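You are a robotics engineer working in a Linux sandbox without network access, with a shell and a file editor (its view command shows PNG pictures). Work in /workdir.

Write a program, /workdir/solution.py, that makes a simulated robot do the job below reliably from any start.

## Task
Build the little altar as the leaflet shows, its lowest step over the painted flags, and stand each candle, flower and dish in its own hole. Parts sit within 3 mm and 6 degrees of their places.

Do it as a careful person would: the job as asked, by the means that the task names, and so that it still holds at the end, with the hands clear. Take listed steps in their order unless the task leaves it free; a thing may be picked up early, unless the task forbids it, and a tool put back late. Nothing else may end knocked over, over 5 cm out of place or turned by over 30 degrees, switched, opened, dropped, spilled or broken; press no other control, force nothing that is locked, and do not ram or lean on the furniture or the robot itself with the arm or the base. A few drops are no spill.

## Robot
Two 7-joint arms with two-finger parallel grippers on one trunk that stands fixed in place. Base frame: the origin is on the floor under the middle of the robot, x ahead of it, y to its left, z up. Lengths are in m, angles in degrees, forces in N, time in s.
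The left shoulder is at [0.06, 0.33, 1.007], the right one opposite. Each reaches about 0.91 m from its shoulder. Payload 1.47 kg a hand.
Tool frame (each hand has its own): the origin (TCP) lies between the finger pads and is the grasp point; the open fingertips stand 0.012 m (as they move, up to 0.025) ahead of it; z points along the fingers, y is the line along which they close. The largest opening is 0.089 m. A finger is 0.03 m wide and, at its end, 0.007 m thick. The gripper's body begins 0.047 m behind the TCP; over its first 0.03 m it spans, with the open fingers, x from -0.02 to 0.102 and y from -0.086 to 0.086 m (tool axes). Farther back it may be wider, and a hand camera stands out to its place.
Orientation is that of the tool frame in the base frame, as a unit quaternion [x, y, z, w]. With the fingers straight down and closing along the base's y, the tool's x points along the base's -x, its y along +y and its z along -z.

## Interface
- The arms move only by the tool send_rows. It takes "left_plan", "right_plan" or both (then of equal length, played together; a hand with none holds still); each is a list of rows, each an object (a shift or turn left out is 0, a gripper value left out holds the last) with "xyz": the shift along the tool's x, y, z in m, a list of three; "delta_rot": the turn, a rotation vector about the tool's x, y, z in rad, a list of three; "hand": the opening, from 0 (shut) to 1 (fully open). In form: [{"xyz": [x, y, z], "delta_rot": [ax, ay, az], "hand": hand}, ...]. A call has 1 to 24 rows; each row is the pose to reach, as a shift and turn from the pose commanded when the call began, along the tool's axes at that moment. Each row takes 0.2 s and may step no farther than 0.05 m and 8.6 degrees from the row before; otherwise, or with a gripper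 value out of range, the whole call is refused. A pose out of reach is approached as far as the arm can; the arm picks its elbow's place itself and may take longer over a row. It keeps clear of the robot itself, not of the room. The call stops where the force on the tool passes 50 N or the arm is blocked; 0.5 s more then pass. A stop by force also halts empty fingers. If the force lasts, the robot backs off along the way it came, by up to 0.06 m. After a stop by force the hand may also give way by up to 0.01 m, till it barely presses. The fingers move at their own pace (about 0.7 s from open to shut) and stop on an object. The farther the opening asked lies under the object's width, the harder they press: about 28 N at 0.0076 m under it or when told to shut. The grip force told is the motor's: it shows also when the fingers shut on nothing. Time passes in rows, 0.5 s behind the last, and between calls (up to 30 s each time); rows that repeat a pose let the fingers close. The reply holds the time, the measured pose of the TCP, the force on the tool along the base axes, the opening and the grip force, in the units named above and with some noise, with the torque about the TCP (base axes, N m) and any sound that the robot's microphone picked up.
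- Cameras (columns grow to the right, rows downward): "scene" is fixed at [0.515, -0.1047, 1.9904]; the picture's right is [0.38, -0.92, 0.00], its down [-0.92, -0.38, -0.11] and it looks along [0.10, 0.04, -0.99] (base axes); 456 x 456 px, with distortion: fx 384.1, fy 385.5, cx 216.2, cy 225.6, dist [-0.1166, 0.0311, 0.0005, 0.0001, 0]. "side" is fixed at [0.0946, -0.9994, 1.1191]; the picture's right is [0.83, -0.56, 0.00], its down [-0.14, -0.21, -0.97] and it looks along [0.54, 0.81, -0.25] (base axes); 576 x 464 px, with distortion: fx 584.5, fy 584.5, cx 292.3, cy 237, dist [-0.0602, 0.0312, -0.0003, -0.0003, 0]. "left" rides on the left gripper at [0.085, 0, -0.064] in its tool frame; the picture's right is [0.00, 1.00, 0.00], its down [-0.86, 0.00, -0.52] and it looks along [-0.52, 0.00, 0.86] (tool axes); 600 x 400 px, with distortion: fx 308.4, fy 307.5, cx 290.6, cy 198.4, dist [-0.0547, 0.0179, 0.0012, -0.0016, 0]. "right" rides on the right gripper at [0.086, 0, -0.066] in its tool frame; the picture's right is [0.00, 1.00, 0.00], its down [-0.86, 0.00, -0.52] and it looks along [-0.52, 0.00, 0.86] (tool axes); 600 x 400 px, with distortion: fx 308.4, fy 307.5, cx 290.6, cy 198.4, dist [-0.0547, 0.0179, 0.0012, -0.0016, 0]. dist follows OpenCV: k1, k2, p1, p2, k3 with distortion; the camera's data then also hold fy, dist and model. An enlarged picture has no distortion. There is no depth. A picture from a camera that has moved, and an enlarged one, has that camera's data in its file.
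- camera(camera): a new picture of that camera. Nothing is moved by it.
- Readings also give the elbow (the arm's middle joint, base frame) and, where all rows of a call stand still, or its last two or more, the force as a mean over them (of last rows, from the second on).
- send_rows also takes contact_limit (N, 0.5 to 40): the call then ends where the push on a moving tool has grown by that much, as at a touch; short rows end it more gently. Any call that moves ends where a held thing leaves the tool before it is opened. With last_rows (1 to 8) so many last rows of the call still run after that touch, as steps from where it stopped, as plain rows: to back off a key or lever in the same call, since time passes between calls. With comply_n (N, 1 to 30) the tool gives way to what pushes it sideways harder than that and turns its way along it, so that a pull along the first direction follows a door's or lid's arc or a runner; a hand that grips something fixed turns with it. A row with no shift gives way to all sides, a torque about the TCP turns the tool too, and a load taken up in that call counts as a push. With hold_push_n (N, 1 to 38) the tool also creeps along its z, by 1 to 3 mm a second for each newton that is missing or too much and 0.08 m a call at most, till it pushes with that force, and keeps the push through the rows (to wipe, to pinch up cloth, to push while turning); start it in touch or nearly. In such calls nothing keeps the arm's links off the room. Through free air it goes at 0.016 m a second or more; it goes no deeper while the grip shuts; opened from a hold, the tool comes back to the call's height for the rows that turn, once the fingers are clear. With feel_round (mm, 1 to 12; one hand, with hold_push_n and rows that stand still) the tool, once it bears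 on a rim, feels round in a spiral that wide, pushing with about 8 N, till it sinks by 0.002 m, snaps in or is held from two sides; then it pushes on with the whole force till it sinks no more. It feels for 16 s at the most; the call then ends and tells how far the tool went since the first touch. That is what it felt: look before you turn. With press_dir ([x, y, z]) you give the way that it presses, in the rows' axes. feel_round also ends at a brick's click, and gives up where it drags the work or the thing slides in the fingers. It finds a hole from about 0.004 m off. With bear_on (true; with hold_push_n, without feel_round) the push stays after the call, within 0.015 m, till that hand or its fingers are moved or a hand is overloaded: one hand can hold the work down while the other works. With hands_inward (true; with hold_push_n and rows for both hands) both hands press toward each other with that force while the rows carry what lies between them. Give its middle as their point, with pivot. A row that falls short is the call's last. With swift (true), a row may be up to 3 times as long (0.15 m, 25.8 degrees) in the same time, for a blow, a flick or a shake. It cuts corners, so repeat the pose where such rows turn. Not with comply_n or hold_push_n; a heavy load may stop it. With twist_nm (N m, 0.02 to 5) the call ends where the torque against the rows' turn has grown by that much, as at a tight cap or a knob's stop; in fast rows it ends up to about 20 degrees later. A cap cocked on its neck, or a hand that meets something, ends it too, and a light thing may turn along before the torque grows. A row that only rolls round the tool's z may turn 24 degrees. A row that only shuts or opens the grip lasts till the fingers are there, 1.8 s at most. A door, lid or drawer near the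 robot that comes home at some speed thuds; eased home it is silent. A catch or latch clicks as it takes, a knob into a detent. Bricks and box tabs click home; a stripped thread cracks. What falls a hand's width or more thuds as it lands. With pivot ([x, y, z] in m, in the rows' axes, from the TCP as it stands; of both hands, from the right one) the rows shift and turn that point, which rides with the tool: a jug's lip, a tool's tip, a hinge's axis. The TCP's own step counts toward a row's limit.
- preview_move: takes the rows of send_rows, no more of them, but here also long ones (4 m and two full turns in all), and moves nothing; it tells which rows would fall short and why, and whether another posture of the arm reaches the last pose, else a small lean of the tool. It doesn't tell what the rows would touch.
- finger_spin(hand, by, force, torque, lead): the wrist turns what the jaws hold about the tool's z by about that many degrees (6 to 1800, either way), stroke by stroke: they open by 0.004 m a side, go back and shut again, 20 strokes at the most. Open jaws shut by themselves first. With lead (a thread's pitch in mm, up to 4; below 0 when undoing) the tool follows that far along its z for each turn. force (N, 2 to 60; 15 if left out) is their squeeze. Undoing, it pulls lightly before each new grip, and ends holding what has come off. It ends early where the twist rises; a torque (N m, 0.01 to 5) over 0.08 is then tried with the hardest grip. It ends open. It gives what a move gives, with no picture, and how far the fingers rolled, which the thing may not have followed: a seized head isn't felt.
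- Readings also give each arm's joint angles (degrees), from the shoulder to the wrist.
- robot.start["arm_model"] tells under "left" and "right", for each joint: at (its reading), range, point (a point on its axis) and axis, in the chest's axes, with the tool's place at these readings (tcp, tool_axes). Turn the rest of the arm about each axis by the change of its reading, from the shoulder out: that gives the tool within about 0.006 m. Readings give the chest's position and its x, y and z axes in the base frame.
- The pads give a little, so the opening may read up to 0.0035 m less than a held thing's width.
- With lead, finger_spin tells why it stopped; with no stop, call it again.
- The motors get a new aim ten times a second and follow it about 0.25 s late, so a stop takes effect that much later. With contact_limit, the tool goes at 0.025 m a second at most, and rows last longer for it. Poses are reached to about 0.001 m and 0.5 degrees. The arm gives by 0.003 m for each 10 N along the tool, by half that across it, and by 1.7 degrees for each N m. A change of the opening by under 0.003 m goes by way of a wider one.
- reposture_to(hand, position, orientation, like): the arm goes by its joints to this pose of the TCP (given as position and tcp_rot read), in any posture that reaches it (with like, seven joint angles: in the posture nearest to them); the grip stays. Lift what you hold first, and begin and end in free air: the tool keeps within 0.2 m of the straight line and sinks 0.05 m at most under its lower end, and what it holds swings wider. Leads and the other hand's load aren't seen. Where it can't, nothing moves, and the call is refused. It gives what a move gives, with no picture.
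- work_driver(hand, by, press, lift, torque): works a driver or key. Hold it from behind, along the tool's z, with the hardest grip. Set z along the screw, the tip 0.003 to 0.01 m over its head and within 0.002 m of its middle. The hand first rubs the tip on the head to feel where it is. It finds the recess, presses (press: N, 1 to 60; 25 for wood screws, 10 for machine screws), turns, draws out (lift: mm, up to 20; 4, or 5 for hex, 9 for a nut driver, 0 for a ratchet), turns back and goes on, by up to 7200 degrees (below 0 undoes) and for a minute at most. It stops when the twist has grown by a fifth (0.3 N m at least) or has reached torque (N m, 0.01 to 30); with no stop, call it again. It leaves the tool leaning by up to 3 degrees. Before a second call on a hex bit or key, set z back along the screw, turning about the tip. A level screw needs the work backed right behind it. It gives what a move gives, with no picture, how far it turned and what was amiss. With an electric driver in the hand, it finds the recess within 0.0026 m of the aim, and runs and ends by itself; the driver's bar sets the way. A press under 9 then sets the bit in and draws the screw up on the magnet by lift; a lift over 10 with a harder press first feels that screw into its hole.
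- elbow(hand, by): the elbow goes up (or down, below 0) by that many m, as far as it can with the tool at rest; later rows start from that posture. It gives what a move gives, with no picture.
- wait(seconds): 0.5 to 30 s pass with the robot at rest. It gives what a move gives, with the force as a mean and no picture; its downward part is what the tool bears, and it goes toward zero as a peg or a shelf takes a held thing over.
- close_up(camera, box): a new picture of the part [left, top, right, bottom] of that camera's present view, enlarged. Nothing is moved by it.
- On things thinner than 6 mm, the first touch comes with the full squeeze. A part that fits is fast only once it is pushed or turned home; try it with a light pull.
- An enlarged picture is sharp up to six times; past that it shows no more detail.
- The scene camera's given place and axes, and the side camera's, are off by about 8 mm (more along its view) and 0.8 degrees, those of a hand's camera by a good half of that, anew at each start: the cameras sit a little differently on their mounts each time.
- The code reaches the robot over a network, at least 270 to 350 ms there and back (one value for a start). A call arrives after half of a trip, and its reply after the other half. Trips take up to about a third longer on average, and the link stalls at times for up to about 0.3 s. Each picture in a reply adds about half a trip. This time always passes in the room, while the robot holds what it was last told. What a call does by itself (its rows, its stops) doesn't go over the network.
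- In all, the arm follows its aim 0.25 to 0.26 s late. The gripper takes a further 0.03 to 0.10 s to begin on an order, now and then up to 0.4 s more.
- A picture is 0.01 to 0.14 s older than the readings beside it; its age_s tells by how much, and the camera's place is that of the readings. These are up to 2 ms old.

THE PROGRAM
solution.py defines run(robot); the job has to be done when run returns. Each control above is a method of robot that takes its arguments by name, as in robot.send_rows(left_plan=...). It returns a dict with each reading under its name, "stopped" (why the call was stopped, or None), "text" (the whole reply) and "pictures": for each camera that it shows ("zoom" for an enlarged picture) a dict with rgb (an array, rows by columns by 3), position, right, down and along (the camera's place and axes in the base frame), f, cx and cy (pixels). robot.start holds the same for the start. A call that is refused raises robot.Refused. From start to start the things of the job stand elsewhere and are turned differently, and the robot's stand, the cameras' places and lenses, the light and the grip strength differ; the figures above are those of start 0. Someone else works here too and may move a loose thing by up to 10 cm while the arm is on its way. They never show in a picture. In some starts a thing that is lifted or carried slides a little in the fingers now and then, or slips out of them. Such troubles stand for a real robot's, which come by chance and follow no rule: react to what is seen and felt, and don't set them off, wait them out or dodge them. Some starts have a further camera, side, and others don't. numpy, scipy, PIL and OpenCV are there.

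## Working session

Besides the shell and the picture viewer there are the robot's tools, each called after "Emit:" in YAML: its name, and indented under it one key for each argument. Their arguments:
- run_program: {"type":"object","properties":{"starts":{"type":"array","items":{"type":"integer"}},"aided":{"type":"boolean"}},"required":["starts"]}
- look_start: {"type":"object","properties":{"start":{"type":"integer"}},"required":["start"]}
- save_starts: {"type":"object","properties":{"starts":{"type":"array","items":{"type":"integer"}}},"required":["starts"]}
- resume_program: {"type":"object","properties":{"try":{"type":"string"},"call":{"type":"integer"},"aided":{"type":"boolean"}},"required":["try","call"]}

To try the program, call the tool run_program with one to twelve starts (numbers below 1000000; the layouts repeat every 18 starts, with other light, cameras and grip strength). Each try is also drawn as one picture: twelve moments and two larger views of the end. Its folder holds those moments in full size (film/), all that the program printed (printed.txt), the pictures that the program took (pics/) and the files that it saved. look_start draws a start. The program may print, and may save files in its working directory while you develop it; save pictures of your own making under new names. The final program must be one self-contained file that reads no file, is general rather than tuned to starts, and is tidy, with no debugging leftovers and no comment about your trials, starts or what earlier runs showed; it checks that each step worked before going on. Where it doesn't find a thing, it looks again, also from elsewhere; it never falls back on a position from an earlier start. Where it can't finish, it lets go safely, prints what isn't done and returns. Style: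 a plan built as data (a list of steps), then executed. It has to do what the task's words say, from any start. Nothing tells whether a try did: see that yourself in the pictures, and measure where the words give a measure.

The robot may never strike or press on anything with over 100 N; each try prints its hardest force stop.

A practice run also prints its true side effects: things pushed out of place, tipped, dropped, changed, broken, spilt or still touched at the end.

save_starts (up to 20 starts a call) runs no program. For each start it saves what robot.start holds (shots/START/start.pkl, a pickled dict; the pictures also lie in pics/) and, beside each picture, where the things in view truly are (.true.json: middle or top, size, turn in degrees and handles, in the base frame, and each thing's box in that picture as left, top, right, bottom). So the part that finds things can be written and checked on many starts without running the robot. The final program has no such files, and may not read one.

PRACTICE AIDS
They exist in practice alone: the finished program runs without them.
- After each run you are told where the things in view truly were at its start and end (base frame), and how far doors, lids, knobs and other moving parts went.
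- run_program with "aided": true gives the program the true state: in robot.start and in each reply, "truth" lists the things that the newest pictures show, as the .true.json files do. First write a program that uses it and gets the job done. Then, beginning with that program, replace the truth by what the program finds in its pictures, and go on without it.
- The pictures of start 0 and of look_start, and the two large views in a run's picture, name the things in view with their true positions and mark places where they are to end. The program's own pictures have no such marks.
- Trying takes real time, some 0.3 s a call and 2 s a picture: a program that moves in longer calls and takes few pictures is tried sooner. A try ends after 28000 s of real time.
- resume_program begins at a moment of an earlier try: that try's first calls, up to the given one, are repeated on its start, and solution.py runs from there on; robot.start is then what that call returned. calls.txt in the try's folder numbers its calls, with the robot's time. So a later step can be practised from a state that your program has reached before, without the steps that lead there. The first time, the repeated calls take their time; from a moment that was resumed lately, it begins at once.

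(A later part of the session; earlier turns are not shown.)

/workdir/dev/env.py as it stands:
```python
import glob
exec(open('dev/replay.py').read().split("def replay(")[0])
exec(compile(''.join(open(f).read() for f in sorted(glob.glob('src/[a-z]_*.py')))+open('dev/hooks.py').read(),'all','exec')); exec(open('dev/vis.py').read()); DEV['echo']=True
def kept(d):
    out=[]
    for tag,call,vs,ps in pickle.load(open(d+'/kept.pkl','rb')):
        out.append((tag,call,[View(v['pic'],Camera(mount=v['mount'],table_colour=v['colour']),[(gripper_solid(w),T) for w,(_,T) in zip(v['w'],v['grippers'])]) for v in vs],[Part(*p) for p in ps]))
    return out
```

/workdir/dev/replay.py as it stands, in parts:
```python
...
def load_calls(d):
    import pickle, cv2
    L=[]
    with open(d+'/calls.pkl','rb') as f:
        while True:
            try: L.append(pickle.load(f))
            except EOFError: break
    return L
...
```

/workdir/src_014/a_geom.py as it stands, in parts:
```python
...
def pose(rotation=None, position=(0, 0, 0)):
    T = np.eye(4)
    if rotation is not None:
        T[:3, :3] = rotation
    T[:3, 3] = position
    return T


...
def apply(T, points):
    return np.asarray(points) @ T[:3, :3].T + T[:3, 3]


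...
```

Emit:
run_program:
  starts: [201,202,203,204,205,206,207,208,209,210,211,212]
  aided: true

```text
start 201: the program ran to its end; ended at 555 s after 231 calls; force stops 0; side effects: none; picture: runs/015_start201/film.png
truly, at the start (base frame, m): altar base middle [0.79, -0.061, 0.751], turned -92.0 degrees; stepped side middle [0.845, -0.272, 0.8], turned -90.0 degrees; stepped side middle [0.845, -0.328, 0.8], turned -90.0 degrees; altar step middle [0.737, 0.144, 0.756], turned -1.0 degrees; altar step middle [0.703, 0.343, 0.756], turned 1.0 degrees; altar step middle [0.706, 0.246, 0.756], turned 1.0 degrees; wooden cross middle [0.695, -0.32, 0.799], turned -90.0 degrees; arch post middle [0.645, -0.27, 0.791], turned -90.0 degrees; potted marigold middle [0.695, -0.27, 0.772], turned -90.0 degrees; altar candle middle [0.645, -0.32, 0.773], turned -90.0 degrees; altar candle middle [0.595, -0.32, 0.773], turned -90.0 degrees; gourd bowl middle [0.64, 0.061, 0.753], turned -90.0 degrees; arch post middle [0.645, -0.37, 0.791], turned -90.0 degrees; potted marigold middle [0.695, -0.37, 0.772], turned -90.0 degrees; altar candle middle [0.595, -0.27, 0.773], turned -90.0 degrees; altar candle middle [0.595, -0.37, 0.773], turned -90.0 degrees
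truly, at the end (base frame, m): altar base middle [0.629, -0.079, 0.751], turned -91.0 degrees; stepped side middle [0.63, 0.021, 0.802], turned -91.0 degrees; stepped side middle [0.627, -0.179, 0.802], turned -91.0 degrees; altar step middle [0.568, -0.078, 0.796], turned -91.0 degrees; altar step middle [0.628, -0.079, 0.826], turned -91.0 degrees; altar step middle [0.688, -0.08, 0.856], turned -91.0 degrees; wooden cross middle [0.695, -0.32, 0.799], turned -90.0 degrees; arch post middle [0.645, -0.27, 0.791], turned -90.0 degrees; potted marigold middle [0.695, -0.27, 0.772], turned -90.0 degrees; altar candle middle [0.645, -0.32, 0.773], turned -90.0 degrees; altar candle middle [0.595, -0.32, 0.773], turned -90.0 degrees; gourd bowl middle [0.639, 0.436, 0.753], turned -59.0 degrees; arch post middle [0.645, -0.37, 0.791], turned -90.0 degrees; potted marigold middle [0.695, -0.37, 0.772], turned -90.0 degrees; altar candle middle [0.595, -0.27, 0.773], turned -90.0 degrees; altar candle middle [0.595, -0.37, 0.773], turned -90.0 degrees
The altar is built.

start 202: the program ran to its end; ended at 1029 s after 467 calls; force stops 0; side effects: altar pink on the floor; picture: runs/015_start202/film.png
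truly, at the start (base frame, m): altar base middle [0.756, -0.061, 0.751], turned -86.0 degrees; stepped side middle [0.845, -0.272, 0.8], turned -90.0 degrees; stepped side middle [0.845, -0.328, 0.8], turned -90.0 degrees; altar step middle [0.7, 0.156, 0.756], turned -1.0 degrees; altar step middle [0.74, 0.347, 0.756], turned 0.0 degrees; altar step middle [0.723, 0.254, 0.756], turned 3.0 degrees; wooden cross middle [0.695, -0.32, 0.799], turned -90.0 degrees; arch post middle [0.645, -0.27, 0.791], turned -90.0 degrees; potted marigold middle [0.695, -0.27, 0.772], turned -90.0 degrees; altar candle middle [0.645, -0.32, 0.773], turned -90.0 degrees; altar candle middle [0.595, -0.32, 0.773], turned -90.0 degrees; gourd bowl middle [0.558, 0.063, 0.753], turned -84.0 degrees; arch post middle [0.645, -0.37, 0.791], turned -90.0 degrees; potted marigold middle [0.695, -0.37, 0.772], turned -90.0 degrees; altar candle middle [0.595, -0.27, 0.773], turned -90.0 degrees; altar candle middle [0.595, -0.37, 0.773], turned -90.0 degrees
truly, at the end (base frame, m): altar base middle [0.615, -0.07, 0.751], turned -89.0 degrees; stepped side middle [0.614, 0.03, 0.802], turned -89.0 degrees; stepped side middle [0.616, -0.17, 0.802], turned -89.0 degrees; altar step middle [0.555, -0.071, 0.796], turned -89.0 degrees; altar step middle [0.615, -0.07, 0.826], turned -89.0 degrees; altar step middle [0.094, 0.392, 0.004], turned -19.0 degrees; wooden cross middle [0.695, -0.32, 0.799], turned -90.0 degrees; arch post middle [0.645, -0.27, 0.791], turned -90.0 degrees; potted marigold middle [0.695, -0.27, 0.772], turned -90.0 degrees; altar candle middle [0.645, -0.32, 0.773], turned -90.0 degrees; altar candle middle [0.595, -0.32, 0.773], turned -90.0 degrees; gourd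 bowl middle [0.605, 0.451, 0.755], turned 88.0 degrees; arch post middle [0.645, -0.37, 0.791], turned -90.0 degrees; potted marigold middle [0.695, -0.37, 0.772], turned -90.0 degrees; altar candle middle [0.595, -0.27, 0.773], turned -90.0 degrees; altar candle middle [0.595, -0.37, 0.773], turned -90.0 degrees
Stopped, because the pink step isn't to be seen. Not done:
   mount pink step at (60, 0, 112)

start 203: the program ran to its end; ended at 545 s after 226 calls; force stops 0; side effects: none; picture: runs/015_start203/film.png
truly, at the start (base frame, m): altar base middle [0.775, -0.053, 0.751], turned -78.0 degrees; stepped side middle [0.845, -0.272, 0.8], turned -90.0 degrees; stepped side middle [0.845, -0.328, 0.8], turned -90.0 degrees; altar step middle [0.758, 0.167, 0.756], turned 4.0 degrees; altar step middle [0.76, 0.393, 0.754], turned -4.0 degrees; altar step middle [0.72, 0.299, 0.756], turned -1.0 degrees; wooden cross middle [0.695, -0.32, 0.799], turned -90.0 degrees; arch post middle [0.645, -0.27, 0.791], turned -90.0 degrees; potted marigold middle [0.695, -0.27, 0.772], turned -90.0 degrees; altar candle middle [0.645, -0.32, 0.773], turned -90.0 degrees; altar candle middle [0.595, -0.32, 0.773], turned -90.0 degrees; gourd bowl middle [0.602, 0.009, 0.753], turned -79.0 degrees; arch post middle [0.645, -0.37, 0.791], turned -90.0 degrees; potted marigold middle [0.695, -0.37, 0.772], turned -90.0 degrees; altar candle middle [0.595, -0.27, 0.773], turned -90.0 degrees; altar candle middle [0.595, -0.37, 0.773], turned -90.0 degrees
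truly, at the end (base frame, m): altar base middle [0.628, -0.06, 0.751], turned -91.0 degrees; stepped side middle [0.629, 0.04, 0.802], turned -91.0 degrees; stepped side middle [0.627, -0.16, 0.802], turned -91.0 degrees; altar step middle [0.568, -0.059, 0.796], turned -91.0 degrees; altar step middle [0.628, -0.06, 0.826], turned -91.0 degrees; altar step middle [0.688, -0.061, 0.856], turned -91.0 degrees; wooden cross middle [0.695, -0.32, 0.799], turned -90.0 degrees; arch post middle [0.645, -0.27, 0.791], turned -90.0 degrees; potted marigold middle [0.695, -0.27, 0.772], turned -90.0 degrees; altar candle middle [0.645, -0.32, 0.773], turned -90.0 degrees; altar candle middle [0.595, -0.32, 0.773], turned -90.0 degrees; gourd bowl middle [0.57, 0.435, 0.753], turned -23.0 degrees; arch post middle [0.645, -0.37, 0.791], turned -90.0 degrees; potted marigold middle [0.695, -0.37, 0.772], turned -90.0 degrees; altar candle middle [0.595, -0.27, 0.773], turned -90.0 degrees; altar candle middle [0.595, -0.37, 0.773], turned -90.0 degrees
The altar is built.

start 204: the program ran to its end; ended at 530 s after 235 calls; force stops 0; side effects: none; picture: runs/015_start204/film.png
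truly, at the start (base frame, m): altar base middle [0.796, -0.059, 0.751], turned -74.0 degrees; stepped side middle [0.845, -0.272, 0.8], turned -90.0 degrees; stepped side middle [0.845, -0.328, 0.8], turned -90.0 degrees; altar step middle [0.755, 0.159, 0.756], turned 0.0 degrees; altar step middle [0.74, 0.347, 0.756], turned 0.0 degrees; altar step middle [0.778, 0.248, 0.756], turned -4.0 degrees; wooden cross middle [0.695, -0.32, 0.799], turned -90.0 degrees; arch post middle [0.645, -0.27, 0.791], turned -90.0 degrees; potted marigold middle [0.695, -0.27, 0.772], turned -90.0 degrees; altar candle middle [0.645, -0.32, 0.773], turned -90.0 degrees; altar candle middle [0.595, -0.32, 0.773], turned -90.0 degrees; gourd bowl middle [0.593, 0.06, 0.753], turned -71.0 degrees; arch post middle [0.645, -0.37, 0.791], turned -90.0 degrees; potted marigold middle [0.695, -0.37, 0.772], turned -90.0 degrees; altar candle middle [0.595, -0.27, 0.773], turned -90.0 degrees; altar candle middle [0.595, -0.37, 0.773], turned -90.0 degrees
truly, at the end (base frame, m): altar base middle [0.629, -0.06, 0.751], turned -91.0 degrees; stepped side middle [0.628, -0.16, 0.802], turned -91.0 degrees; stepped side middle [0.63, 0.04, 0.802], turned -91.0 degrees; altar step middle [0.569, -0.06, 0.796], turned -90.0 degrees; altar step middle [0.628, -0.06, 0.826], turned -91.0 degrees; altar step middle [0.688, -0.06, 0.856], turned -91.0 degrees; wooden cross middle [0.695, -0.32, 0.799], turned -90.0 degrees; arch post middle [0.645, -0.27, 0.791], turned -90.0 degrees; potted marigold middle [0.695, -0.27, 0.772], turned -90.0 degrees; altar candle middle [0.645, -0.32, 0.773], turned -90.0 degrees; altar candle middle [0.595, -0.32, 0.773], turned -90.0 degrees; gourd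 bowl middle [0.572, 0.231, 0.753], turned -56.0 degrees; arch post middle [0.645, -0.37, 0.791], turned -90.0 degrees; potted marigold middle [0.695, -0.37, 0.772], turned -90.0 degrees; altar candle middle [0.595, -0.27, 0.773], turned -90.0 degrees; altar candle middle [0.595, -0.37, 0.773], turned -90.0 degrees
The altar is built.

start 205: the program ran to its end; ended at 528 s after 240 calls; force stops 0; side effects: none; picture: runs/015_start205/film.png
truly, at the start (base frame, m): altar base middle [0.745, -0.062, 0.751], turned -92.0 degrees; stepped side middle [0.845, -0.272, 0.8], turned -90.0 degrees; stepped side middle [0.845, -0.328, 0.8], turned -90.0 degrees; altar step middle [0.744, 0.166, 0.756], turned 5.0 degrees; altar step middle [0.705, 0.368, 0.756], turned -1.0 degrees; altar step middle [0.755, 0.258, 0.756], turned 0.0 degrees; wooden cross middle [0.695, -0.32, 0.799], turned -90.0 degrees; arch post middle [0.645, -0.27, 0.791], turned -90.0 degrees; potted marigold middle [0.695, -0.27, 0.772], turned -90.0 degrees; altar candle middle [0.645, -0.32, 0.773], turned -90.0 degrees; altar candle middle [0.595, -0.32, 0.773], turned -90.0 degrees; gourd bowl middle [0.574, 0.074, 0.753], turned -88.0 degrees; arch post middle [0.645, -0.37, 0.791], turned -90.0 degrees; potted marigold middle [0.695, -0.37, 0.772], turned -90.0 degrees; altar candle middle [0.595, -0.27, 0.773], turned -90.0 degrees; altar candle middle [0.595, -0.37, 0.773], turned -90.0 degrees
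truly, at the end (base frame, m): altar base middle [0.626, -0.059, 0.751], turned -91.0 degrees; stepped side middle [0.628, 0.041, 0.802], turned -91.0 degrees; stepped side middle [0.624, -0.159, 0.802], turned -91.0 degrees; altar step middle [0.566, -0.058, 0.796], turned -91.0 degrees; altar step middle [0.627, -0.059, 0.826], turned -91.0 degrees; altar step middle [0.687, -0.06, 0.856], turned -91.0 degrees; wooden cross middle [0.695, -0.32, 0.799], turned -90.0 degrees; arch post middle [0.645, -0.27, 0.791], turned -90.0 degrees; potted marigold middle [0.695, -0.27, 0.772], turned -90.0 degrees; altar candle middle [0.645, -0.32, 0.773], turned -90.0 degrees; altar candle middle [0.595, -0.32, 0.773], turned -90.0 degrees; gourd bowl middle [0.567, 0.46, 0.753], turned -41.0 degrees; arch post middle [0.645, -0.37, 0.791], turned -90.0 degrees; potted marigold middle [0.695, -0.37, 0.772], turned -90.0 degrees; altar candle middle [0.595, -0.27, 0.773], turned -90.0 degrees; altar candle middle [0.595, -0.37, 0.773], turned -90.0 degrees
The altar is built.

start 206: the program ran to its end; ended at 958 s after 422 calls; force stops 0; side effects: altar purple on the floor; picture: runs/015_start206/film.png
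truly, at the start (base frame, m): altar base middle [0.742, -0.051, 0.751], turned -92.0 degrees; stepped side middle [0.845, -0.272, 0.8], turned -90.0 degrees; stepped side middle [0.845, -0.328, 0.8], turned -90.0 degrees; altar step middle [0.719, 0.174, 0.756], turned 2.0 degrees; altar step middle [0.758, 0.364, 0.756], turned -1.0 degrees; altar step middle [0.686, 0.281, 0.756], turned 1.0 degrees; wooden cross middle [0.695, -0.32, 0.799], turned -90.0 degrees; arch post middle [0.645, -0.27, 0.791], turned -90.0 degrees; potted marigold middle [0.695, -0.27, 0.772], turned -90.0 degrees; altar candle middle [0.645, -0.32, 0.773], turned -90.0 degrees; altar candle middle [0.595, -0.32, 0.773], turned -90.0 degrees; gourd bowl middle [0.576, 0.095, 0.753], turned -76.0 degrees; arch post middle [0.645, -0.37, 0.791], turned -90.0 degrees; potted marigold middle [0.695, -0.37, 0.772], turned -90.0 degrees; altar candle middle [0.595, -0.27, 0.773], turned -90.0 degrees; altar candle middle [0.595, -0.37, 0.773], turned -90.0 degrees
truly, at the end (base frame, m): altar base middle [0.628, -0.06, 0.751], turned -91.0 degrees; stepped side middle [0.63, 0.04, 0.802], turned -91.0 degrees; stepped side middle [0.626, -0.16, 0.802], turned -91.0 degrees; altar step middle [0.403, -0.044, 0.004], turned -95.0 degrees; altar step middle [0.758, 0.364, 0.756], turned -1.0 degrees; altar step middle [0.686, 0.281, 0.756], turned 1.0 degrees; wooden cross middle [0.695, -0.32, 0.799], turned -90.0 degrees; arch post middle [0.645, -0.27, 0.791], turned -90.0 degrees; potted marigold middle [0.695, -0.27, 0.772], turned -90.0 degrees; altar candle middle [0.645, -0.32, 0.773], turned -90.0 degrees; altar candle middle [0.595, -0.32, 0.773], turned -90.0 degrees; gourd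 bowl middle [0.573, 0.435, 0.753], turned -30.0 degrees; arch post middle [0.645, -0.37, 0.791], turned -90.0 degrees; potted marigold middle [0.695, -0.37, 0.772], turned -90.0 degrees; altar candle middle [0.595, -0.27, 0.773], turned -90.0 degrees; altar candle middle [0.595, -0.37, 0.773], turned -90.0 degrees
Stopped, because the purple step isn't to be seen. Not done:
   mount purple step at (-60, 0, 52)
   mount orange step at (0, 0, 82)
   mount pink step at (60, 0, 112)

start 207: the program ran to its end; ended at 762 s after 248 calls; force stops 0; side effects: none; picture: runs/015_start207/film.png
truly, at the start (base frame, m): altar base middle [0.79, -0.072, 0.751], turned -94.0 degrees; stepped side middle [0.845, -0.272, 0.8], turned -90.0 degrees; stepped side middle [0.845, -0.328, 0.8], turned -90.0 degrees; altar step middle [0.685, 0.164, 0.754], turned -2.0 degrees; altar step middle [0.737, 0.369, 0.756], turned 1.0 degrees; altar step middle [0.702, 0.254, 0.756], turned -4.0 degrees; wooden cross middle [0.695, -0.32, 0.799], turned -90.0 degrees; arch post middle [0.645, -0.27, 0.791], turned -90.0 degrees; potted marigold middle [0.695, -0.27, 0.772], turned -90.0 degrees; altar candle middle [0.645, -0.32, 0.773], turned -90.0 degrees; altar candle middle [0.595, -0.32, 0.773], turned -90.0 degrees; gourd bowl middle [0.601, 0.089, 0.753], turned -76.0 degrees; arch post middle [0.645, -0.37, 0.791], turned -90.0 degrees; potted marigold middle [0.695, -0.37, 0.772], turned -90.0 degrees; altar candle middle [0.595, -0.27, 0.773], turned -90.0 degrees; altar candle middle [0.595, -0.37, 0.773], turned -90.0 degrees
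truly, at the end (base frame, m): altar base middle [0.616, -0.021, 0.751], turned -91.0 degrees; stepped side middle [0.75, -0.148, 0.757], turned -14.0 degrees; stepped side middle [0.614, -0.121, 0.802], turned -91.0 degrees; altar step middle [0.685, 0.166, 0.754], turned 0.0 degrees; altar step middle [0.737, 0.369, 0.756], turned 1.0 degrees; altar step middle [0.702, 0.254, 0.756], turned -4.0 degrees; wooden cross middle [0.695, -0.32, 0.799], turned -90.0 degrees; arch post middle [0.645, -0.27, 0.791], turned -90.0 degrees; potted marigold middle [0.695, -0.27, 0.772], turned -90.0 degrees; altar candle middle [0.645, -0.32, 0.773], turned -90.0 degrees; altar candle middle [0.595, -0.32, 0.773], turned -90.0 degrees; gourd bowl middle [0.568, 0.448, 0.753], turned -24.0 degrees; arch post middle [0.645, -0.37, 0.791], turned -90.0 degrees; potted marigold middle [0.695, -0.37, 0.772], turned -90.0 degrees; altar candle middle [0.595, -0.27, 0.773], turned -90.0 degrees; altar candle middle [0.595, -0.37, 0.773], turned -90.0 degrees
Stopped, because the wood side can't be brought to a better place. Not done:
   mount wood side at (0, 100, 22)
   mount purple step at (-60, 0, 52)
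   mount orange step at (0, 0, 82)
   mount pink step at (60, 0, 112)

start 208: the program ran to its end; ended at 1266 s after 501 calls; force stops 0; side effects: none; picture: runs/015_start208/film.png
truly, at the start (base frame, m): altar base middle [0.785, -0.04, 0.751], turned -75.0 degrees; stepped side middle [0.845, -0.272, 0.8], turned -90.0 degrees; stepped side middle [0.845, -0.328, 0.8], turned -90.0 degrees; altar step middle [0.74, 0.173, 0.756], turned 0.0 degrees; altar step middle [0.745, 0.373, 0.756], turned 0.0 degrees; altar step middle [0.705, 0.267, 0.756], turned -2.0 degrees; wooden cross middle [0.695, -0.32, 0.799], turned -90.0 degrees; arch post middle [0.645, -0.27, 0.791], turned -90.0 degrees; potted marigold middle [0.695, -0.27, 0.772], turned -90.0 degrees; altar candle middle [0.645, -0.32, 0.773], turned -90.0 degrees; altar candle middle [0.595, -0.32, 0.773], turned -90.0 degrees; gourd bowl middle [0.568, 0.025, 0.753], turned -85.0 degrees; arch post middle [0.645, -0.37, 0.791], turned -90.0 degrees; potted marigold middle [0.695, -0.37, 0.772], turned -90.0 degrees; altar candle middle [0.595, -0.27, 0.773], turned -90.0 degrees; altar candle middle [0.595, -0.37, 0.773], turned -90.0 degrees
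truly, at the end (base frame, m): altar base middle [0.627, -0.059, 0.751], turned -90.0 degrees; stepped side middle [0.626, -0.16, 0.802], turned -90.0 degrees; stepped side middle [0.628, 0.039, 0.802], turned -90.0 degrees; altar step middle [0.567, -0.06, 0.796], turned -90.0 degrees; altar step middle [0.648, 0.092, 0.823], turned -52.0 degrees; altar step middle [0.705, 0.267, 0.756], turned -2.0 degrees; wooden cross middle [0.695, -0.32, 0.799], turned -90.0 degrees; arch post middle [0.645, -0.27, 0.791], turned -90.0 degrees; potted marigold middle [0.695, -0.27, 0.772], turned -90.0 degrees; altar candle middle [0.645, -0.32, 0.773], turned -90.0 degrees; altar candle middle [0.595, -0.32, 0.773], turned -90.0 degrees; gourd bowl middle [0.57, 0.449, 0.753], turned -39.0 degrees; arch post middle [0.645, -0.37, 0.791], turned -90.0 degrees; potted marigold middle [0.695, -0.37, 0.772], turned -90.0 degrees; altar candle middle [0.595, -0.27, 0.773], turned -90.0 degrees; altar candle middle [0.595, -0.37, 0.773], turned -90.0 degrees
Stopped, because the orange step won't go in. Not done:
   mount orange step at (0, 0, 82)
   mount pink step at (60, 0, 112)

start 209: the program ran to its end; ended at 729 s after 257 calls; force stops 0; side effects: none; picture: runs/015_start209/film.png
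truly, at the start (base frame, m): altar base middle [0.742, -0.088, 0.751], turned -91.0 degrees; stepped side middle [0.845, -0.272, 0.8], turned -90.0 degrees; stepped side middle [0.845, -0.328, 0.8], turned -90.0 degrees; altar step middle [0.735, 0.17, 0.756], turned -1.0 degrees; altar step middle [0.761, 0.374, 0.756], turned 3.0 degrees; altar step middle [0.687, 0.249, 0.756], turned 0.0 degrees; wooden cross middle [0.695, -0.32, 0.799], turned -90.0 degrees; arch post middle [0.645, -0.27, 0.791], turned -90.0 degrees; potted marigold middle [0.695, -0.27, 0.772], turned -90.0 degrees; altar candle middle [0.645, -0.32, 0.773], turned -90.0 degrees; altar candle middle [0.595, -0.32, 0.773], turned -90.0 degrees; gourd bowl middle [0.571, 0.011, 0.753], turned -106.0 degrees; arch post middle [0.645, -0.37, 0.791], turned -90.0 degrees; potted marigold middle [0.695, -0.37, 0.772], turned -90.0 degrees; altar candle middle [0.595, -0.27, 0.773], turned -90.0 degrees; altar candle middle [0.595, -0.37, 0.773], turned -90.0 degrees
truly, at the end (base frame, m): altar base middle [0.625, -0.059, 0.751], turned -91.0 degrees; stepped side middle [0.626, 0.04, 0.802], turned -91.0 degrees; stepped side middle [0.624, -0.159, 0.802], turned -91.0 degrees; altar step middle [0.565, -0.059, 0.796], turned -91.0 degrees; altar step middle [0.695, 0.078, 0.766], turned -14.0 degrees; altar step middle [0.687, 0.249, 0.756], turned 0.0 degrees; wooden cross middle [0.695, -0.32, 0.799], turned -90.0 degrees; arch post middle [0.645, -0.27, 0.791], turned -90.0 degrees; potted marigold middle [0.695, -0.27, 0.772], turned -90.0 degrees; altar candle middle [0.645, -0.32, 0.773], turned -90.0 degrees; altar candle middle [0.595, -0.32, 0.773], turned -90.0 degrees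; gourd bowl middle [0.568, 0.424, 0.753], turned -59.0 degrees; arch post middle [0.645, -0.37, 0.791], turned -90.0 degrees; potted marigold middle [0.695, -0.37, 0.772], turned -90.0 degrees; altar candle middle [0.595, -0.27, 0.773], turned -90.0 degrees; altar candle middle [0.595, -0.37, 0.773], turned -90.0 degrees
Stopped, because the orange step can't be brought to a better place. Not done:
   mount orange step at (0, 0, 82)
   mount pink step at (60, 0, 112)

start 210: the program ran to its end; ended at 613 s after 258 calls; force stops 0; side effects: none; picture: runs/015_start210/film.png
truly, at the start (base frame, m): altar base middle [0.79, -0.064, 0.751], turned -95.0 degrees; stepped side middle [0.845, -0.272, 0.8], turned -90.0 degrees; stepped side middle [0.845, -0.328, 0.8], turned -90.0 degrees; altar step middle [0.741, 0.164, 0.756], turned 2.0 degrees; altar step middle [0.666, 0.378, 0.756], turned -6.0 degrees; altar step middle [0.698, 0.281, 0.756], turned 3.0 degrees; wooden cross middle [0.695, -0.32, 0.799], turned -90.0 degrees; arch post middle [0.645, -0.27, 0.791], turned -90.0 degrees; potted marigold middle [0.695, -0.27, 0.772], turned -90.0 degrees; altar candle middle [0.645, -0.32, 0.773], turned -90.0 degrees; altar candle middle [0.595, -0.32, 0.773], turned -90.0 degrees; gourd bowl middle [0.608, 0.044, 0.753], turned -84.0 degrees; arch post middle [0.645, -0.37, 0.791], turned -90.0 degrees; potted marigold middle [0.695, -0.37, 0.772], turned -90.0 degrees; altar candle middle [0.595, -0.27, 0.773], turned -90.0 degrees; altar candle middle [0.595, -0.37, 0.773], turned -90.0 degrees
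truly, at the end (base frame, m): altar base middle [0.628, -0.061, 0.751], turned -91.0 degrees; stepped side middle [0.629, 0.039, 0.802], turned -91.0 degrees; stepped side middle [0.626, -0.161, 0.802], turned -91.0 degrees; altar step middle [0.568, -0.06, 0.796], turned -91.0 degrees; altar step middle [0.628, -0.06, 0.826], turned -91.0 degrees; altar step middle [0.688, -0.062, 0.856], turned -91.0 degrees; wooden cross middle [0.695, -0.32, 0.799], turned -90.0 degrees; arch post middle [0.645, -0.27, 0.791], turned -90.0 degrees; potted marigold middle [0.695, -0.27, 0.772], turned -90.0 degrees; altar candle middle [0.645, -0.32, 0.773], turned -90.0 degrees; altar candle middle [0.595, -0.32, 0.773], turned -90.0 degrees; gourd bowl middle [0.639, 0.473, 0.753], turned -42.0 degrees; arch post middle [0.645, -0.37, 0.791], turned -90.0 degrees; potted marigold middle [0.695, -0.37, 0.772], turned -90.0 degrees; altar candle middle [0.595, -0.27, 0.773], turned -90.0 degrees; altar candle middle [0.595, -0.37, 0.773], turned -90.0 degrees
The altar is built.

start 211: the program ran to its end; ended at 518 s after 198 calls; force stops 0; side effects: none; picture: runs/015_start211/film.png
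truly, at the start (base frame, m): altar base middle [0.759, -0.037, 0.751], turned -90.0 degrees; stepped side middle [0.845, -0.272, 0.8], turned -90.0 degrees; stepped side middle [0.845, -0.328, 0.8], turned -90.0 degrees; altar step middle [0.702, 0.164, 0.756], turned 4.0 degrees; altar step middle [0.737, 0.391, 0.754], turned 5.0 degrees; altar step middle [0.701, 0.266, 0.756], turned 0.0 degrees; wooden cross middle [0.695, -0.32, 0.799], turned -90.0 degrees; arch post middle [0.645, -0.27, 0.791], turned -90.0 degrees; potted marigold middle [0.695, -0.27, 0.772], turned -90.0 degrees; altar candle middle [0.645, -0.32, 0.773], turned -90.0 degrees; altar candle middle [0.595, -0.32, 0.773], turned -90.0 degrees; gourd bowl middle [0.61, 0.059, 0.753], turned -83.0 degrees; arch post middle [0.645, -0.37, 0.791], turned -90.0 degrees; potted marigold middle [0.695, -0.37, 0.772], turned -90.0 degrees; altar candle middle [0.595, -0.27, 0.773], turned -90.0 degrees; altar candle middle [0.595, -0.37, 0.773], turned -90.0 degrees
truly, at the end (base frame, m): altar base middle [0.619, -0.017, 0.751], turned -88.0 degrees; stepped side middle [0.806, -0.165, 0.753], turned -83.0 degrees; stepped side middle [0.622, -0.117, 0.802], turned -88.0 degrees; altar step middle [0.702, 0.164, 0.756], turned 4.0 degrees; altar step middle [0.737, 0.391, 0.754], turned 5.0 degrees; altar step middle [0.701, 0.266, 0.756], turned 0.0 degrees; wooden cross middle [0.695, -0.32, 0.799], turned -90.0 degrees; arch post middle [0.645, -0.27, 0.791], turned -90.0 degrees; potted marigold middle [0.695, -0.27, 0.772], turned -90.0 degrees; altar candle middle [0.645, -0.32, 0.773], turned -90.0 degrees; altar candle middle [0.595, -0.32, 0.773], turned -90.0 degrees; gourd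 bowl middle [0.571, 0.473, 0.753], turned -43.0 degrees; arch post middle [0.645, -0.37, 0.791], turned -90.0 degrees; potted marigold middle [0.695, -0.37, 0.772], turned -90.0 degrees; altar candle middle [0.595, -0.27, 0.773], turned -90.0 degrees; altar candle middle [0.595, -0.37, 0.773], turned -90.0 degrees
Stopped, because the wood side can't be brought to a better place. Not done:
   mount wood side at (0, 100, 22)
   mount purple step at (-60, 0, 52)
   mount orange step at (0, 0, 82)
   mount pink step at (60, 0, 112)

start 212: the program ran to its end; ended at 662 s after 245 calls; force stops 0; side effects: none; picture: runs/015_start212/film.png
truly, at the start (base frame, m): altar base middle [0.772, -0.058, 0.751], turned -77.0 degrees; stepped side middle [0.845, -0.272, 0.8], turned -90.0 degrees; stepped side middle [0.845, -0.328, 0.8], turned -90.0 degrees; altar step middle [0.719, 0.17, 0.756], turned 1.0 degrees; altar step middle [0.736, 0.343, 0.756], turned 0.0 degrees; altar step middle [0.72, 0.263, 0.756], turned 2.0 degrees; wooden cross middle [0.695, -0.32, 0.799], turned -90.0 degrees; arch post middle [0.645, -0.27, 0.791], turned -90.0 degrees; potted marigold middle [0.695, -0.27, 0.772], turned -90.0 degrees; altar candle middle [0.645, -0.32, 0.773], turned -90.0 degrees; altar candle middle [0.595, -0.32, 0.773], turned -90.0 degrees; gourd bowl middle [0.588, -0.004, 0.753], turned -91.0 degrees; arch post middle [0.645, -0.37, 0.791], turned -90.0 degrees; potted marigold middle [0.695, -0.37, 0.772], turned -90.0 degrees; altar candle middle [0.595, -0.27, 0.773], turned -90.0 degrees; altar candle middle [0.595, -0.37, 0.773], turned -90.0 degrees
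truly, at the end (base frame, m): altar base middle [0.626, -0.061, 0.751], turned -91.0 degrees; stepped side middle [0.628, 0.039, 0.802], turned -91.0 degrees; stepped side middle [0.626, -0.161, 0.802], turned -91.0 degrees; altar step middle [0.567, -0.061, 0.796], turned -90.0 degrees; altar step middle [0.686, 0.106, 0.756], turned -4.0 degrees; altar step middle [0.72, 0.263, 0.756], turned 2.0 degrees; wooden cross middle [0.695, -0.32, 0.799], turned -90.0 degrees; arch post middle [0.645, -0.27, 0.791], turned -90.0 degrees; potted marigold middle [0.695, -0.27, 0.772], turned -90.0 degrees; altar candle middle [0.645, -0.32, 0.773], turned -90.0 degrees; altar candle middle [0.595, -0.32, 0.773], turned -90.0 degrees; gourd bowl middle [0.569, 0.435, 0.753], turned -44.0 degrees; arch post middle [0.645, -0.37, 0.791], turned -90.0 degrees; potted marigold middle [0.695, -0.37, 0.772], turned -90.0 degrees; altar candle middle [0.595, -0.27, 0.773], turned -90.0 degrees; altar candle middle [0.595, -0.37, 0.773], turned -90.0 degrees
Stopped, because the orange step can't be brought to a better place. Not done:
   mount orange step at (0, 0, 82)
   mount pink step at (60, 0, 112)
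```

```bash
cd /workdir; for s in 207 211; do echo "--- $s"; awk '/== draw_base/,0' runs/015_start$s/log.txt | grep -v "trial" | cut -c1-185 | grep -v "park\|take bowl\|take pot\|refit bowl\|refit pot\|grip 0.04" | head -32; done
```

```text
--- 207
[63 p18 159s c64] == draw_base
[63 p18 159s c64] goal [ 0.624 -0.06   0.739] (-164.1 11.9 0.3|0.0 -0.0 3.9)
[73 p19 187s c66] gap (-0.4 -0.1 0.6|-0.1 0.0 0.2) [0.3, 0.1, -0.1] stopped in row 10 (left hand): the force on the tool changed by as much as was asked; the commanded pose now lies on 
[84 p20 212s c68] gap (0.3 -0.1 1.7|0.1 0.1 -0.1) [0.4, -0.1, 0.5] stopped in row 10 (right hand): the force on the tool changed by as much as was asked; the commanded pose now lies on 
[85 p20 214s c68] gap (0.4 -0.3 1.6|0.1 0.1 -0.1) [0.4, 0.7, 0.5] stopped in row 5 (right hand): the force on the tool changed by as much as was asked; the commanded pose now lies on th
[96 p21 241s c69] gap (1.0 1.1 -1.1|-0.2 0.1 -0.2) [0.1, -0.1, 0.0] stopped in row 11 (left hand): the force on the tool changed by as much as was asked; the commanded pose now lies on 
[98 p21 245s c70] take side right 2.0 <0.789 -0.172 0.823 yaw-4 lean10 sp17 q[-3 60 18]> <0.632 -0.160 0.823 yaw0 lean10 sp166 q[-5 36 21]>
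[101 p22 251s c70] altar 0.9 (0.2 0.6 0.3|0.0 -0.0 -0.0)
[104 p22 259s c70] grip 0.0082 [0.2, -1.2, 0.4] (-1.3 0.2 -1.2|0.0 0.0 -0.1)
[106 p22 268s c70] drawn None (1.1 -0.2 0.0|0.0 0.0 -0.5)
[115 p24 286s c71] altar 0.61 (2.1 0.2 -0.0|-0.0 -0.0 -0.4)
[115 p24 286s c71] == mount wood side at (0, 100, 22)
[115 p24 286s c71] take side right 3.6 <0.852 -0.272 0.822 yaw0 lean20 sp10 q[-2 50  5]> <0.637 0.040 0.823 yaw-1 lean20 sp103 q[-20  36  51]>
[118 p25 293s c71] refit side 0.89 (0.0 0.2 -0.2|0.0 0.0 -0.1)
[121 p25 301s c71] grip 0.0082 [0.0, -0.3, 0.7] (0.0 -0.3 -0.4|0.2 -0.1 0.2)
[123 p25 308s c71] STOP stopped in row 13 (right hand): the held thing left the tool; the commanded pose is now the measured one
[123 p25 308s c71] TROUBLE the wood side slipped out of the fingers 
[138 p29 342s c74] settled 0.06 (-12.6 -7.3 -22.7|4.0 -1.2 -1.6)
[138 p29 342s c83] seek wood side 0 0.759 [((0.13), array([ 0.773, -0.149,  0.8  ])), ((0.13), array([ 0.772, -0.15 ,  0.802]))]
[138 p29 342s c92] seek wood side 90 0.743 [((0.57), array([ 0.745, -0.141,  0.76 ]))]
[138 p29 342s c100] seek wood side 90 0.743 [((0.88), array([ 0.745, -0.141,  0.76 ]))]
[138 p29 342s c100] goal [ 0.624 -0.06   0.739] (-3.2 0.0 -0.0|0.0 0.0 0.9)
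[138 p29 342s c101] take side right 5.2 <0.732 -0.073 0.795 yaw-19 lean27 sp80 q[-34  34  69]> <0.688 0.016 0.844 yaw-91 lean-45 sp65 q[56 54 75]>
[141 p30 378s c101] refit side 0.95 (0.6 0.1 0.1|-0.1 0.0 0.2)
[143 p30 382s c101] TROUBLE the right hand was stopped: stopped in row 3 (right hand): the force on the tool changed by as much as was asked; the commanded pose now lies on the row's li
[158 p34 415s c104] settled 0.93 (4.0 -3.9 -1.1|-1.1 -3.9 4.9)
[158 p34 415s c114] seek wood side 0 0.759 [((0.13), array([ 0.778, -0.196,  0.795])), ((0.12), array([ 0.669, -0.118,  0.799]))]
[158 p34 415s c125] seek wood side 90 0.743 [((0.33), array([ 0.725, -0.109,  0.765]))]
[158 p34 415s c135] seek wood side 90 0.743 [((0.77), array([ 0.749, -0.148,  0.759]))]
[158 p34 415s c135] goal [ 0.624 -0.06   0.739] (-3.2 0.0 -0.0|0.0 0.0 0.9)
[158 p34 415s c136] TROUBLE the wood side can't be brought to a better place 
[173 p38 480s c139] settled 0.93 (-0.1 -0.1 -0.4|-1.0 -3.2 -0.0)
--- 211
[63 p18 156s c63] == draw_base
[63 p18 156s c63] goal [ 0.624 -0.06   0.74 ] (-134.4 -22.9 0.1|0.0 -0.0 -0.3)
[72 p19 182s c64] gap (-0.5 0.5 -0.5|-0.1 0.1 0.1) [-0.3, 0.2, 0.7] stopped in row 11 (left hand): the force on the tool changed by as much as was asked; the commanded pose now lies on 
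[83 p20 208s c67] gap (-0.5 -0.1 1.0|0.1 0.1 0.2) [-0.4, -0.8, 0.3] stopped in row 9 (right hand): the force on the tool changed by as much as was asked; the commanded pose now lies on 
[95 p21 239s c70] gap (0.1 -0.6 -0.9|-0.0 0.0 -0.2) [-0.4, 0.0, -0.2] stopped in row 12 (right hand): the force on the tool changed by as much as was asked; the commanded pose now lies 
[97 p21 243s c70] take side right 0.6 <0.767 -0.137 0.824 yaw0 lean10 sp30 q[-3 56 17]> <0.632 -0.160 0.824 yaw0 lean10 sp166 q[-5 36 21]>
[100 p22 248s c70] altar 0.85 (-0.1 -0.1 -0.0|0.0 0.0 0.1)
[103 p22 256s c70] grip 0.0078 [0.1, 0.7, 0.3] (-0.3 0.2 0.5|-0.0 -0.1 -0.1)
[105 p22 263s c70] drawn None (0.6 -0.4 -0.1|0.0 0.0 -0.2)
[114 p24 281s c71] altar 0.71 (2.0 -0.4 -0.4|0.0 0.0 -0.4)
[114 p24 281s c71] == mount wood side at (0, 100, 22)
[114 p24 281s c71] take side right 3.6 <0.853 -0.273 0.822 yaw-0 lean20 sp10 q[-2 50  6]> <0.636 0.039 0.824 yaw-1 lean20 sp104 q[-20  36  50]>
[117 p25 288s c71] refit side 0.91 (-0.0 0.1 -0.2|0.0 0.0 -0.0)
[120 p25 296s c71] grip 0.0081 [0.2, -0.5, 0.1] (-0.3 0.1 -0.6|0.2 0.1 0.1)
[122 p25 302s c71] STOP stopped in row 13 (right hand): the held thing left the tool; the commanded pose is now the measured one
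[122 p25 302s c71] TROUBLE the wood side slipped out of the fingers 
[138 p29 338s c74] settled 0.05 (-2.7 -7.6 -16.3|-1.7 4.3 0.5)
[138 p29 338s c85] seek wood side 0 0.76 [((0.3), array([ 0.741, -0.115,  0.802])), ((0.19), array([ 0.78 , -0.167,  0.788]))]
[138 p29 338s c96] seek wood side 90 0.744 [((0.87), array([ 0.806, -0.165,  0.753]))]
[138 p29 338s c96] goal [ 0.624 -0.06   0.74 ] (-2.5 0.8 0.5|-0.0 -0.0 0.6)
[138 p29 338s c96] TROUBLE the wood side can't be brought to a better place 
[153 p33 396s c99] settled 0.88 (-0.3 0.0 -0.4|-0.3 -1.2 0.3)
[153 p33 396s c99] goal [ 0.624 -0.06   0.74 ] (-2.5 0.8 0.5|-0.0 -0.0 0.6)
[153 p33 396s c100] TROUBLE the wood side can't be brought to a better place 
[168 p37 434s c103] settled 0.88 (0.2 -0.1 -0.2|0.0 -0.2 0.0)
[168 p37 434s c103] goal [ 0.624 -0.06   0.74 ] (-2.5 0.8 0.5|-0.0 -0.0 0.6)
[168 p37 434s c103] TROUBLE the wood side can't be brought to a better place 
[182 p41 470s c106] settled 0.91 (-0.3 -0.0 0.1|-0.1 -0.1 0.0)
[182 p41 470s c106] goal [ 0.624 -0.06   0.74 ] (-2.5 0.8 0.5|-0.0 -0.0 0.6)
[182 p41 470s c107] TROUBLE the wood side can't be brought to a better place 
[196 p45 507s c110] settled 0.91 (0.5 0.3 0.9|0.3 1.2 -0.2)
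[196 p45 507s c110] goal [ 0.624 -0.06   0.74 ] (-2.5 0.8 0.5|-0.0 -0.0 0.6)
```

```bash
cd /workdir; grep -H "DROP" runs/015_start*/log.txt | sed 's#runs/015_start##; s#/log.txt##' | cut -c1-140
```

```text
201:[188 p41 444s c80] DROP pink step 0.63 [0.697 0.032 0.888] -148.2563114087892
202:[187 p41 430s c78] DROP pink step 0.7 [0.703 0.034 0.883] -151.75568032140302
203:[184 p40 441s c79] DROP pink step 0.03 [0.719 0.297 0.77 ] -90.79498654316907
204:[188 p42 424s c69] DROP pink step 1.0 [ 0.686 -0.061  0.875] -0.760287338659561
205:[158 p35 360s c80] DROP purple step 0.06 [0.745 0.166 0.772] -84.95436903385234
206:[147 p31 360s c71] DROP purple step 0.9 [ 0.57  -0.045  0.844] -174.5704966855173
208:[166 p36 389s c76] DROP orange step 0.68 [0.659 0.085 0.881] -150.51287432705854
209:[168 p36 400s c79] DROP orange step 0.29 [0.727 0.269 0.815] -109.56836216088736
210:[192 p41 464s c70] DROP orange step 0.41 [0.643 0.206 0.861] 50.22645029454274
212:[167 p36 400s c75] DROP orange step 0.59 [0.66  0.099 0.888] -145.65446708387518
```

```bash
cd /workdir; cat /tmp/a.py; cat > /tmp/c.py <<'E'
import sys
exec(open('dev/env.py').read())
d,a,b=sys.argv[1],int(sys.argv[2]),int(sys.argv[3])
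L=load_calls('runs/'+d)
for i in range(a,b+1):
    n,kw,r=L[i]; prev=next(L[j][2] for j in range(i-1,0,-1) if isinstance(L[j][2],dict) and 'right_position' in L[j][2])
    t=r.get('truth'); t=t['things'] if isinstance(t,dict) else t
    base=[(x['centre'],x['yaw']) for x in t or [] if x['name']=='altar base']
    print(i,n,[k for k in kw],r.get('right_position'),r.get('right_contact_force'),r.get('right_grip_width'),base)
    if 'right_plan' in kw and len(sys.argv)>4 and i==int(sys.argv[4]):
        T=pose(Rotation.from_quat(prev['right_tcp_rot']).as_matrix(),prev['right_position'])
        for k,row in enumerate(kw['right_plan']): print('    ',k+1,apply(T,np.array(row['xyz'])).round(3).tolist())
        print(r['text'][:600])
E
python /tmp/c.py 015_start207 120 128 123 | cut -c1-220
```

```text
# lateral tracking error: measured displacement minus the commanded one, for consecutive calls round each insertion
import sys,glob,pickle,numpy as np
from scipy.spatial.transform import Rotation
exec(open('/workdir/dev/replay.py').read().split("class Done")[0])
np.set_printoptions(precision=2,suppress=True,linewidth=200)
def T(st,h): return Rotation.from_quat(st[h+'_tcp_rot']).as_matrix(),np.array(st[h+'_position'])
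d=sys.argv[1]; L=[e for e in load_calls(d) if not isinstance(e[2],str)]; st=dict(L[0][2])
for i,(n,kw,r) in enumerate(L[1:],1):
    old=dict(st); st.update(r)
    if int(sys.argv[2])<=i<=int(sys.argv[3]) and n!='close_up':
        h=sys.argv[4]; R,p=T(old,h); R2,p2=T(st,h); rows=kw.get(h+'_plan')
        print(i,n,len(rows or ()),'cmd',R@rows[-1]['xyz']*1e3 if rows else '','got',(p2-p)*1e3,np.array(st[h+'_joint angles']),'stop' if r.get('stopped') else '')
120 send_rows ['right_plan', 'contact_limit'] [0.8517, -0.2719, 0.8214] [-0.3, 0.4, -0.4] 0.0213 [([0.628, -0.06, 0.751], -91.0)]
121 send_rows ['right_plan'] [0.8517, -0.2719, 0.8215] [0.0, -0.3, 0.7] 0.0082 [([0.628, -0.06, 0.751], -91.0)]
122 send_rows ['right_plan', 'contact_limit'] [0.8518, -0.2711, 0.8514] [0.8, 0.0, -0.3] 0.0082 [([0.628, -0.06, 0.751], -91.0)]
123 send_rows ['right_plan'] [0.7019, -0.0509, 0.9006] [-1.0, 1.5, 0.6] 0.0 [([0.616, -0.011, 0.751], -89.0)]
     1 [0.84, -0.255, 0.867]
     2 [0.829, -0.238, 0.882]
     3 [0.818, -0.222, 0.897]
     4 [0.806, -0.206, 0.912]
     5 [0.795, -0.189, 0.927]
     6 [0.784, -0.173, 0.942]
     7 [0.772, -0.156, 0.953]
     8 [0.757, -0.135, 0.942]
     9 [0.742, -0.113, 0.931]
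     10 [0.727, -0.091, 0.92]
     11 [0.712, -0.069, 0.909]
     12 [0.697, -0.047, 0.898]
     13 [0.682, -0.025, 0.887]
     14 [0.667, -0.003, 0.877]
     15 [0.652, 0.018, 0.866]
     16 [0.637, 0.04, 0.855]
     17 [0.637, 0.04, 0.855]
     18 [0.637, 0.04, 0.855]
clock: 307.6
left_position: [0.6531, 0.4599, 0.8113]
left_tcp_rot: [0.992, 0.129, -0.002, -0.002]
left_contact_force: [-0.1, 0.3, -0.7]
left_ft_torque: [0.01, 0.01, -0.01]
left_grip_width: 0.0526
left_grip_force: 0.0
left_joint angles: [-22.3, 37.1, 12.4, 92.1, -9.8, 52.1, 8.5]
left_elbow: [0.2677, 0.4051, 1.2131]
right_position: [0.7019, -0.0509, 0.9006]
right_tcp_rot: [0.986, 0.006, 0.169, 0.002]
right_contact_force: [-1.0, 1.5, 0.6]
right_ft_torque: [-0.08, -0.07, -0.01]
right_grip_width: 0.0
right_grip_force: 22.3
right_joint angles: [14.3, 37.5, 15.0, 82.1, -24.4, 45.8, 39.0]
right_elbow:
124 send_rows ['left_plan'] [0.7025, -0.0528, 0.9016] [-0.4, 0.4, 0.0] 0.0 [([0.616, -0.011, 0.751], -89.0)]
125 send_rows ['right_plan'] [0.7029, -0.0515, 0.9726] [0.4, 0.2, -1.2] 0.0 [([0.616, -0.011, 0.751], -89.0)]
126 send_rows ['right_plan'] [0.4206, -0.4218, 1.0498] [0.1, -0.7, 0.4] 0.0 [([0.616, -0.011, 0.751], -89.0)]
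127 send_rows ['right_plan'] [0.5956, 0.0043, 1.0362] [-0.5, 0.1, 0.8] 0.089 [([0.616, -0.011, 0.751], -89.0)]
128 wait ['seconds'] [0.5956, 0.0042, 1.0361] [-1.0, 0.6, 0.6] 0.089 [([0.616, -0.011, 0.751], -89.0)]
```

```bash
cd /workdir; cat > /tmp/c2.py <<'E'
import sys
exec(open('dev/env.py').read())
for d,i in (('012_start14',149),('012_start15',162),('013_start110',142),('013_start106',318),('015_start211',122)):
    L=[e for e in load_calls('runs/'+d) if not isinstance(e[2],str)]
    n,kw,r=L[i]; h='left' if 'left_plan' in kw else 'right'; prev=L[i-1][2]
    T=pose(Rotation.from_quat(prev[h+'_tcp_rot']).as_matrix(),prev[h+'_position'])
    print(d,h,'from',prev[h+'_position'],'stop',r[h+'_position'],r['stopped'][:18],'F',r[h+'_contact_force'])
    P=np.array([apply(T,np.array(row['xyz'])) for row in kw[h+'_plan']])
    print('   z',(P[:,2]*1000).round().astype(int).tolist()); print('   y',(P[:,1]*1000).round().astype(int).tolist())
    def tr(r):
        t=r.get('truth'); t=t['things'] if isinstance(t,dict) else t
        return t or []
    a,b=tr(L[i-8][2]),tr(L[i+12][2])
    for x in b:
        ds=[np.linalg.norm(np.subtract(x['centre'],y['centre'])) for y in a if y['name']==x['name']]
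        if ds and min(ds)>.0015: print('   moved',x['name'],x['centre'],round(min(ds),3))
E
python /tmp/c2.py
```

```text
012_start14 left from [0.7195, 0.1704, 0.7864] stop [0.6531, 0.0768, 0.8938] stopped in row 8 ( F [0.2, -0.5, 0.7]
   z [807, 828, 849, 870, 890, 893, 896, 899, 902, 894, 885, 876, 867, 858, 848, 848, 848]
   y [155, 140, 125, 109, 94, 79, 63, 48, 33, 18, 2, -13, -28, -44, -59, -59, -59]
   moved altar step [0.695, 0.143, 0.754] 0.036
012_start15 left from [0.7407, 0.4006, 0.7974] stop [0.7242, 0.3331, 0.8236] stopped in row 4 ( F [1.1, -2.1, 0.7]
   z [807, 816, 826, 836, 845, 855, 864, 874, 883, 893, 902, 905, 906, 908, 909, 910, 905, 899, 892, 892, 892]
   y [375, 350, 325, 300, 275, 250, 224, 199, 174, 149, 124, 105, 82, 59, 36, 13, -15, -42, -61, -61, -61]
   moved altar step [0.726, 0.338, 0.76] 0.057
013_start110 left from [0.7424, 0.1749, 0.7879] stop [0.6865, 0.1058, 0.8944] stopped in row 7 ( F [-0.4, 0.7, 1.0]
   z [807, 826, 845, 864, 883, 902, 902, 902, 903, 903, 896, 888, 881, 874, 867, 850, 850, 850]
   y [162, 149, 136, 123, 110, 97, 82, 66, 50, 35, 19, 4, -12, -27, -43, -58, -58, -58]
   moved altar step [0.726, 0.151, 0.756] 0.028
013_start106 right from [0.6128, 0.1699, 0.7946] stop [0.6584, 0.0798, 0.8897] stopped in row 7 ( F [0.6, -0.6, -0.2]
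   z [817, 840, 862, 873, 884, 893, 902, 911, 912, 913, 912, 911, 910, 906, 902, 897, 893, 893, 893]
   y [153, 137, 120, 103, 86, 70, 53, 36, 20, 3, -14, -31, -47, -64, -81, -97, -114, -114, -114]
   moved altar step [0.671, 0.13, 0.754] 0.031
015_start211 right from [0.8519, -0.2723, 0.8513] stop [0.7118, -0.0689, 0.9097] stopped in row 13  F [-0.2, 2.4, 0.1]
   z [867, 882, 897, 912, 927, 943, 953, 942, 931, 920, 910, 899, 888, 877, 866, 856, 856, 856]
   y [-256, -239, -223, -207, -190, -174, -157, -136, -114, -92, -70, -48, -26, -4, 18, 39, 39, 39]
   moved altar base [0.619, -0.017, 0.751] 0.044
   moved stepped side [0.806, -0.165, 0.753] 0.123
   moved stepped side [0.622, -0.117, 0.802] 0.043
```

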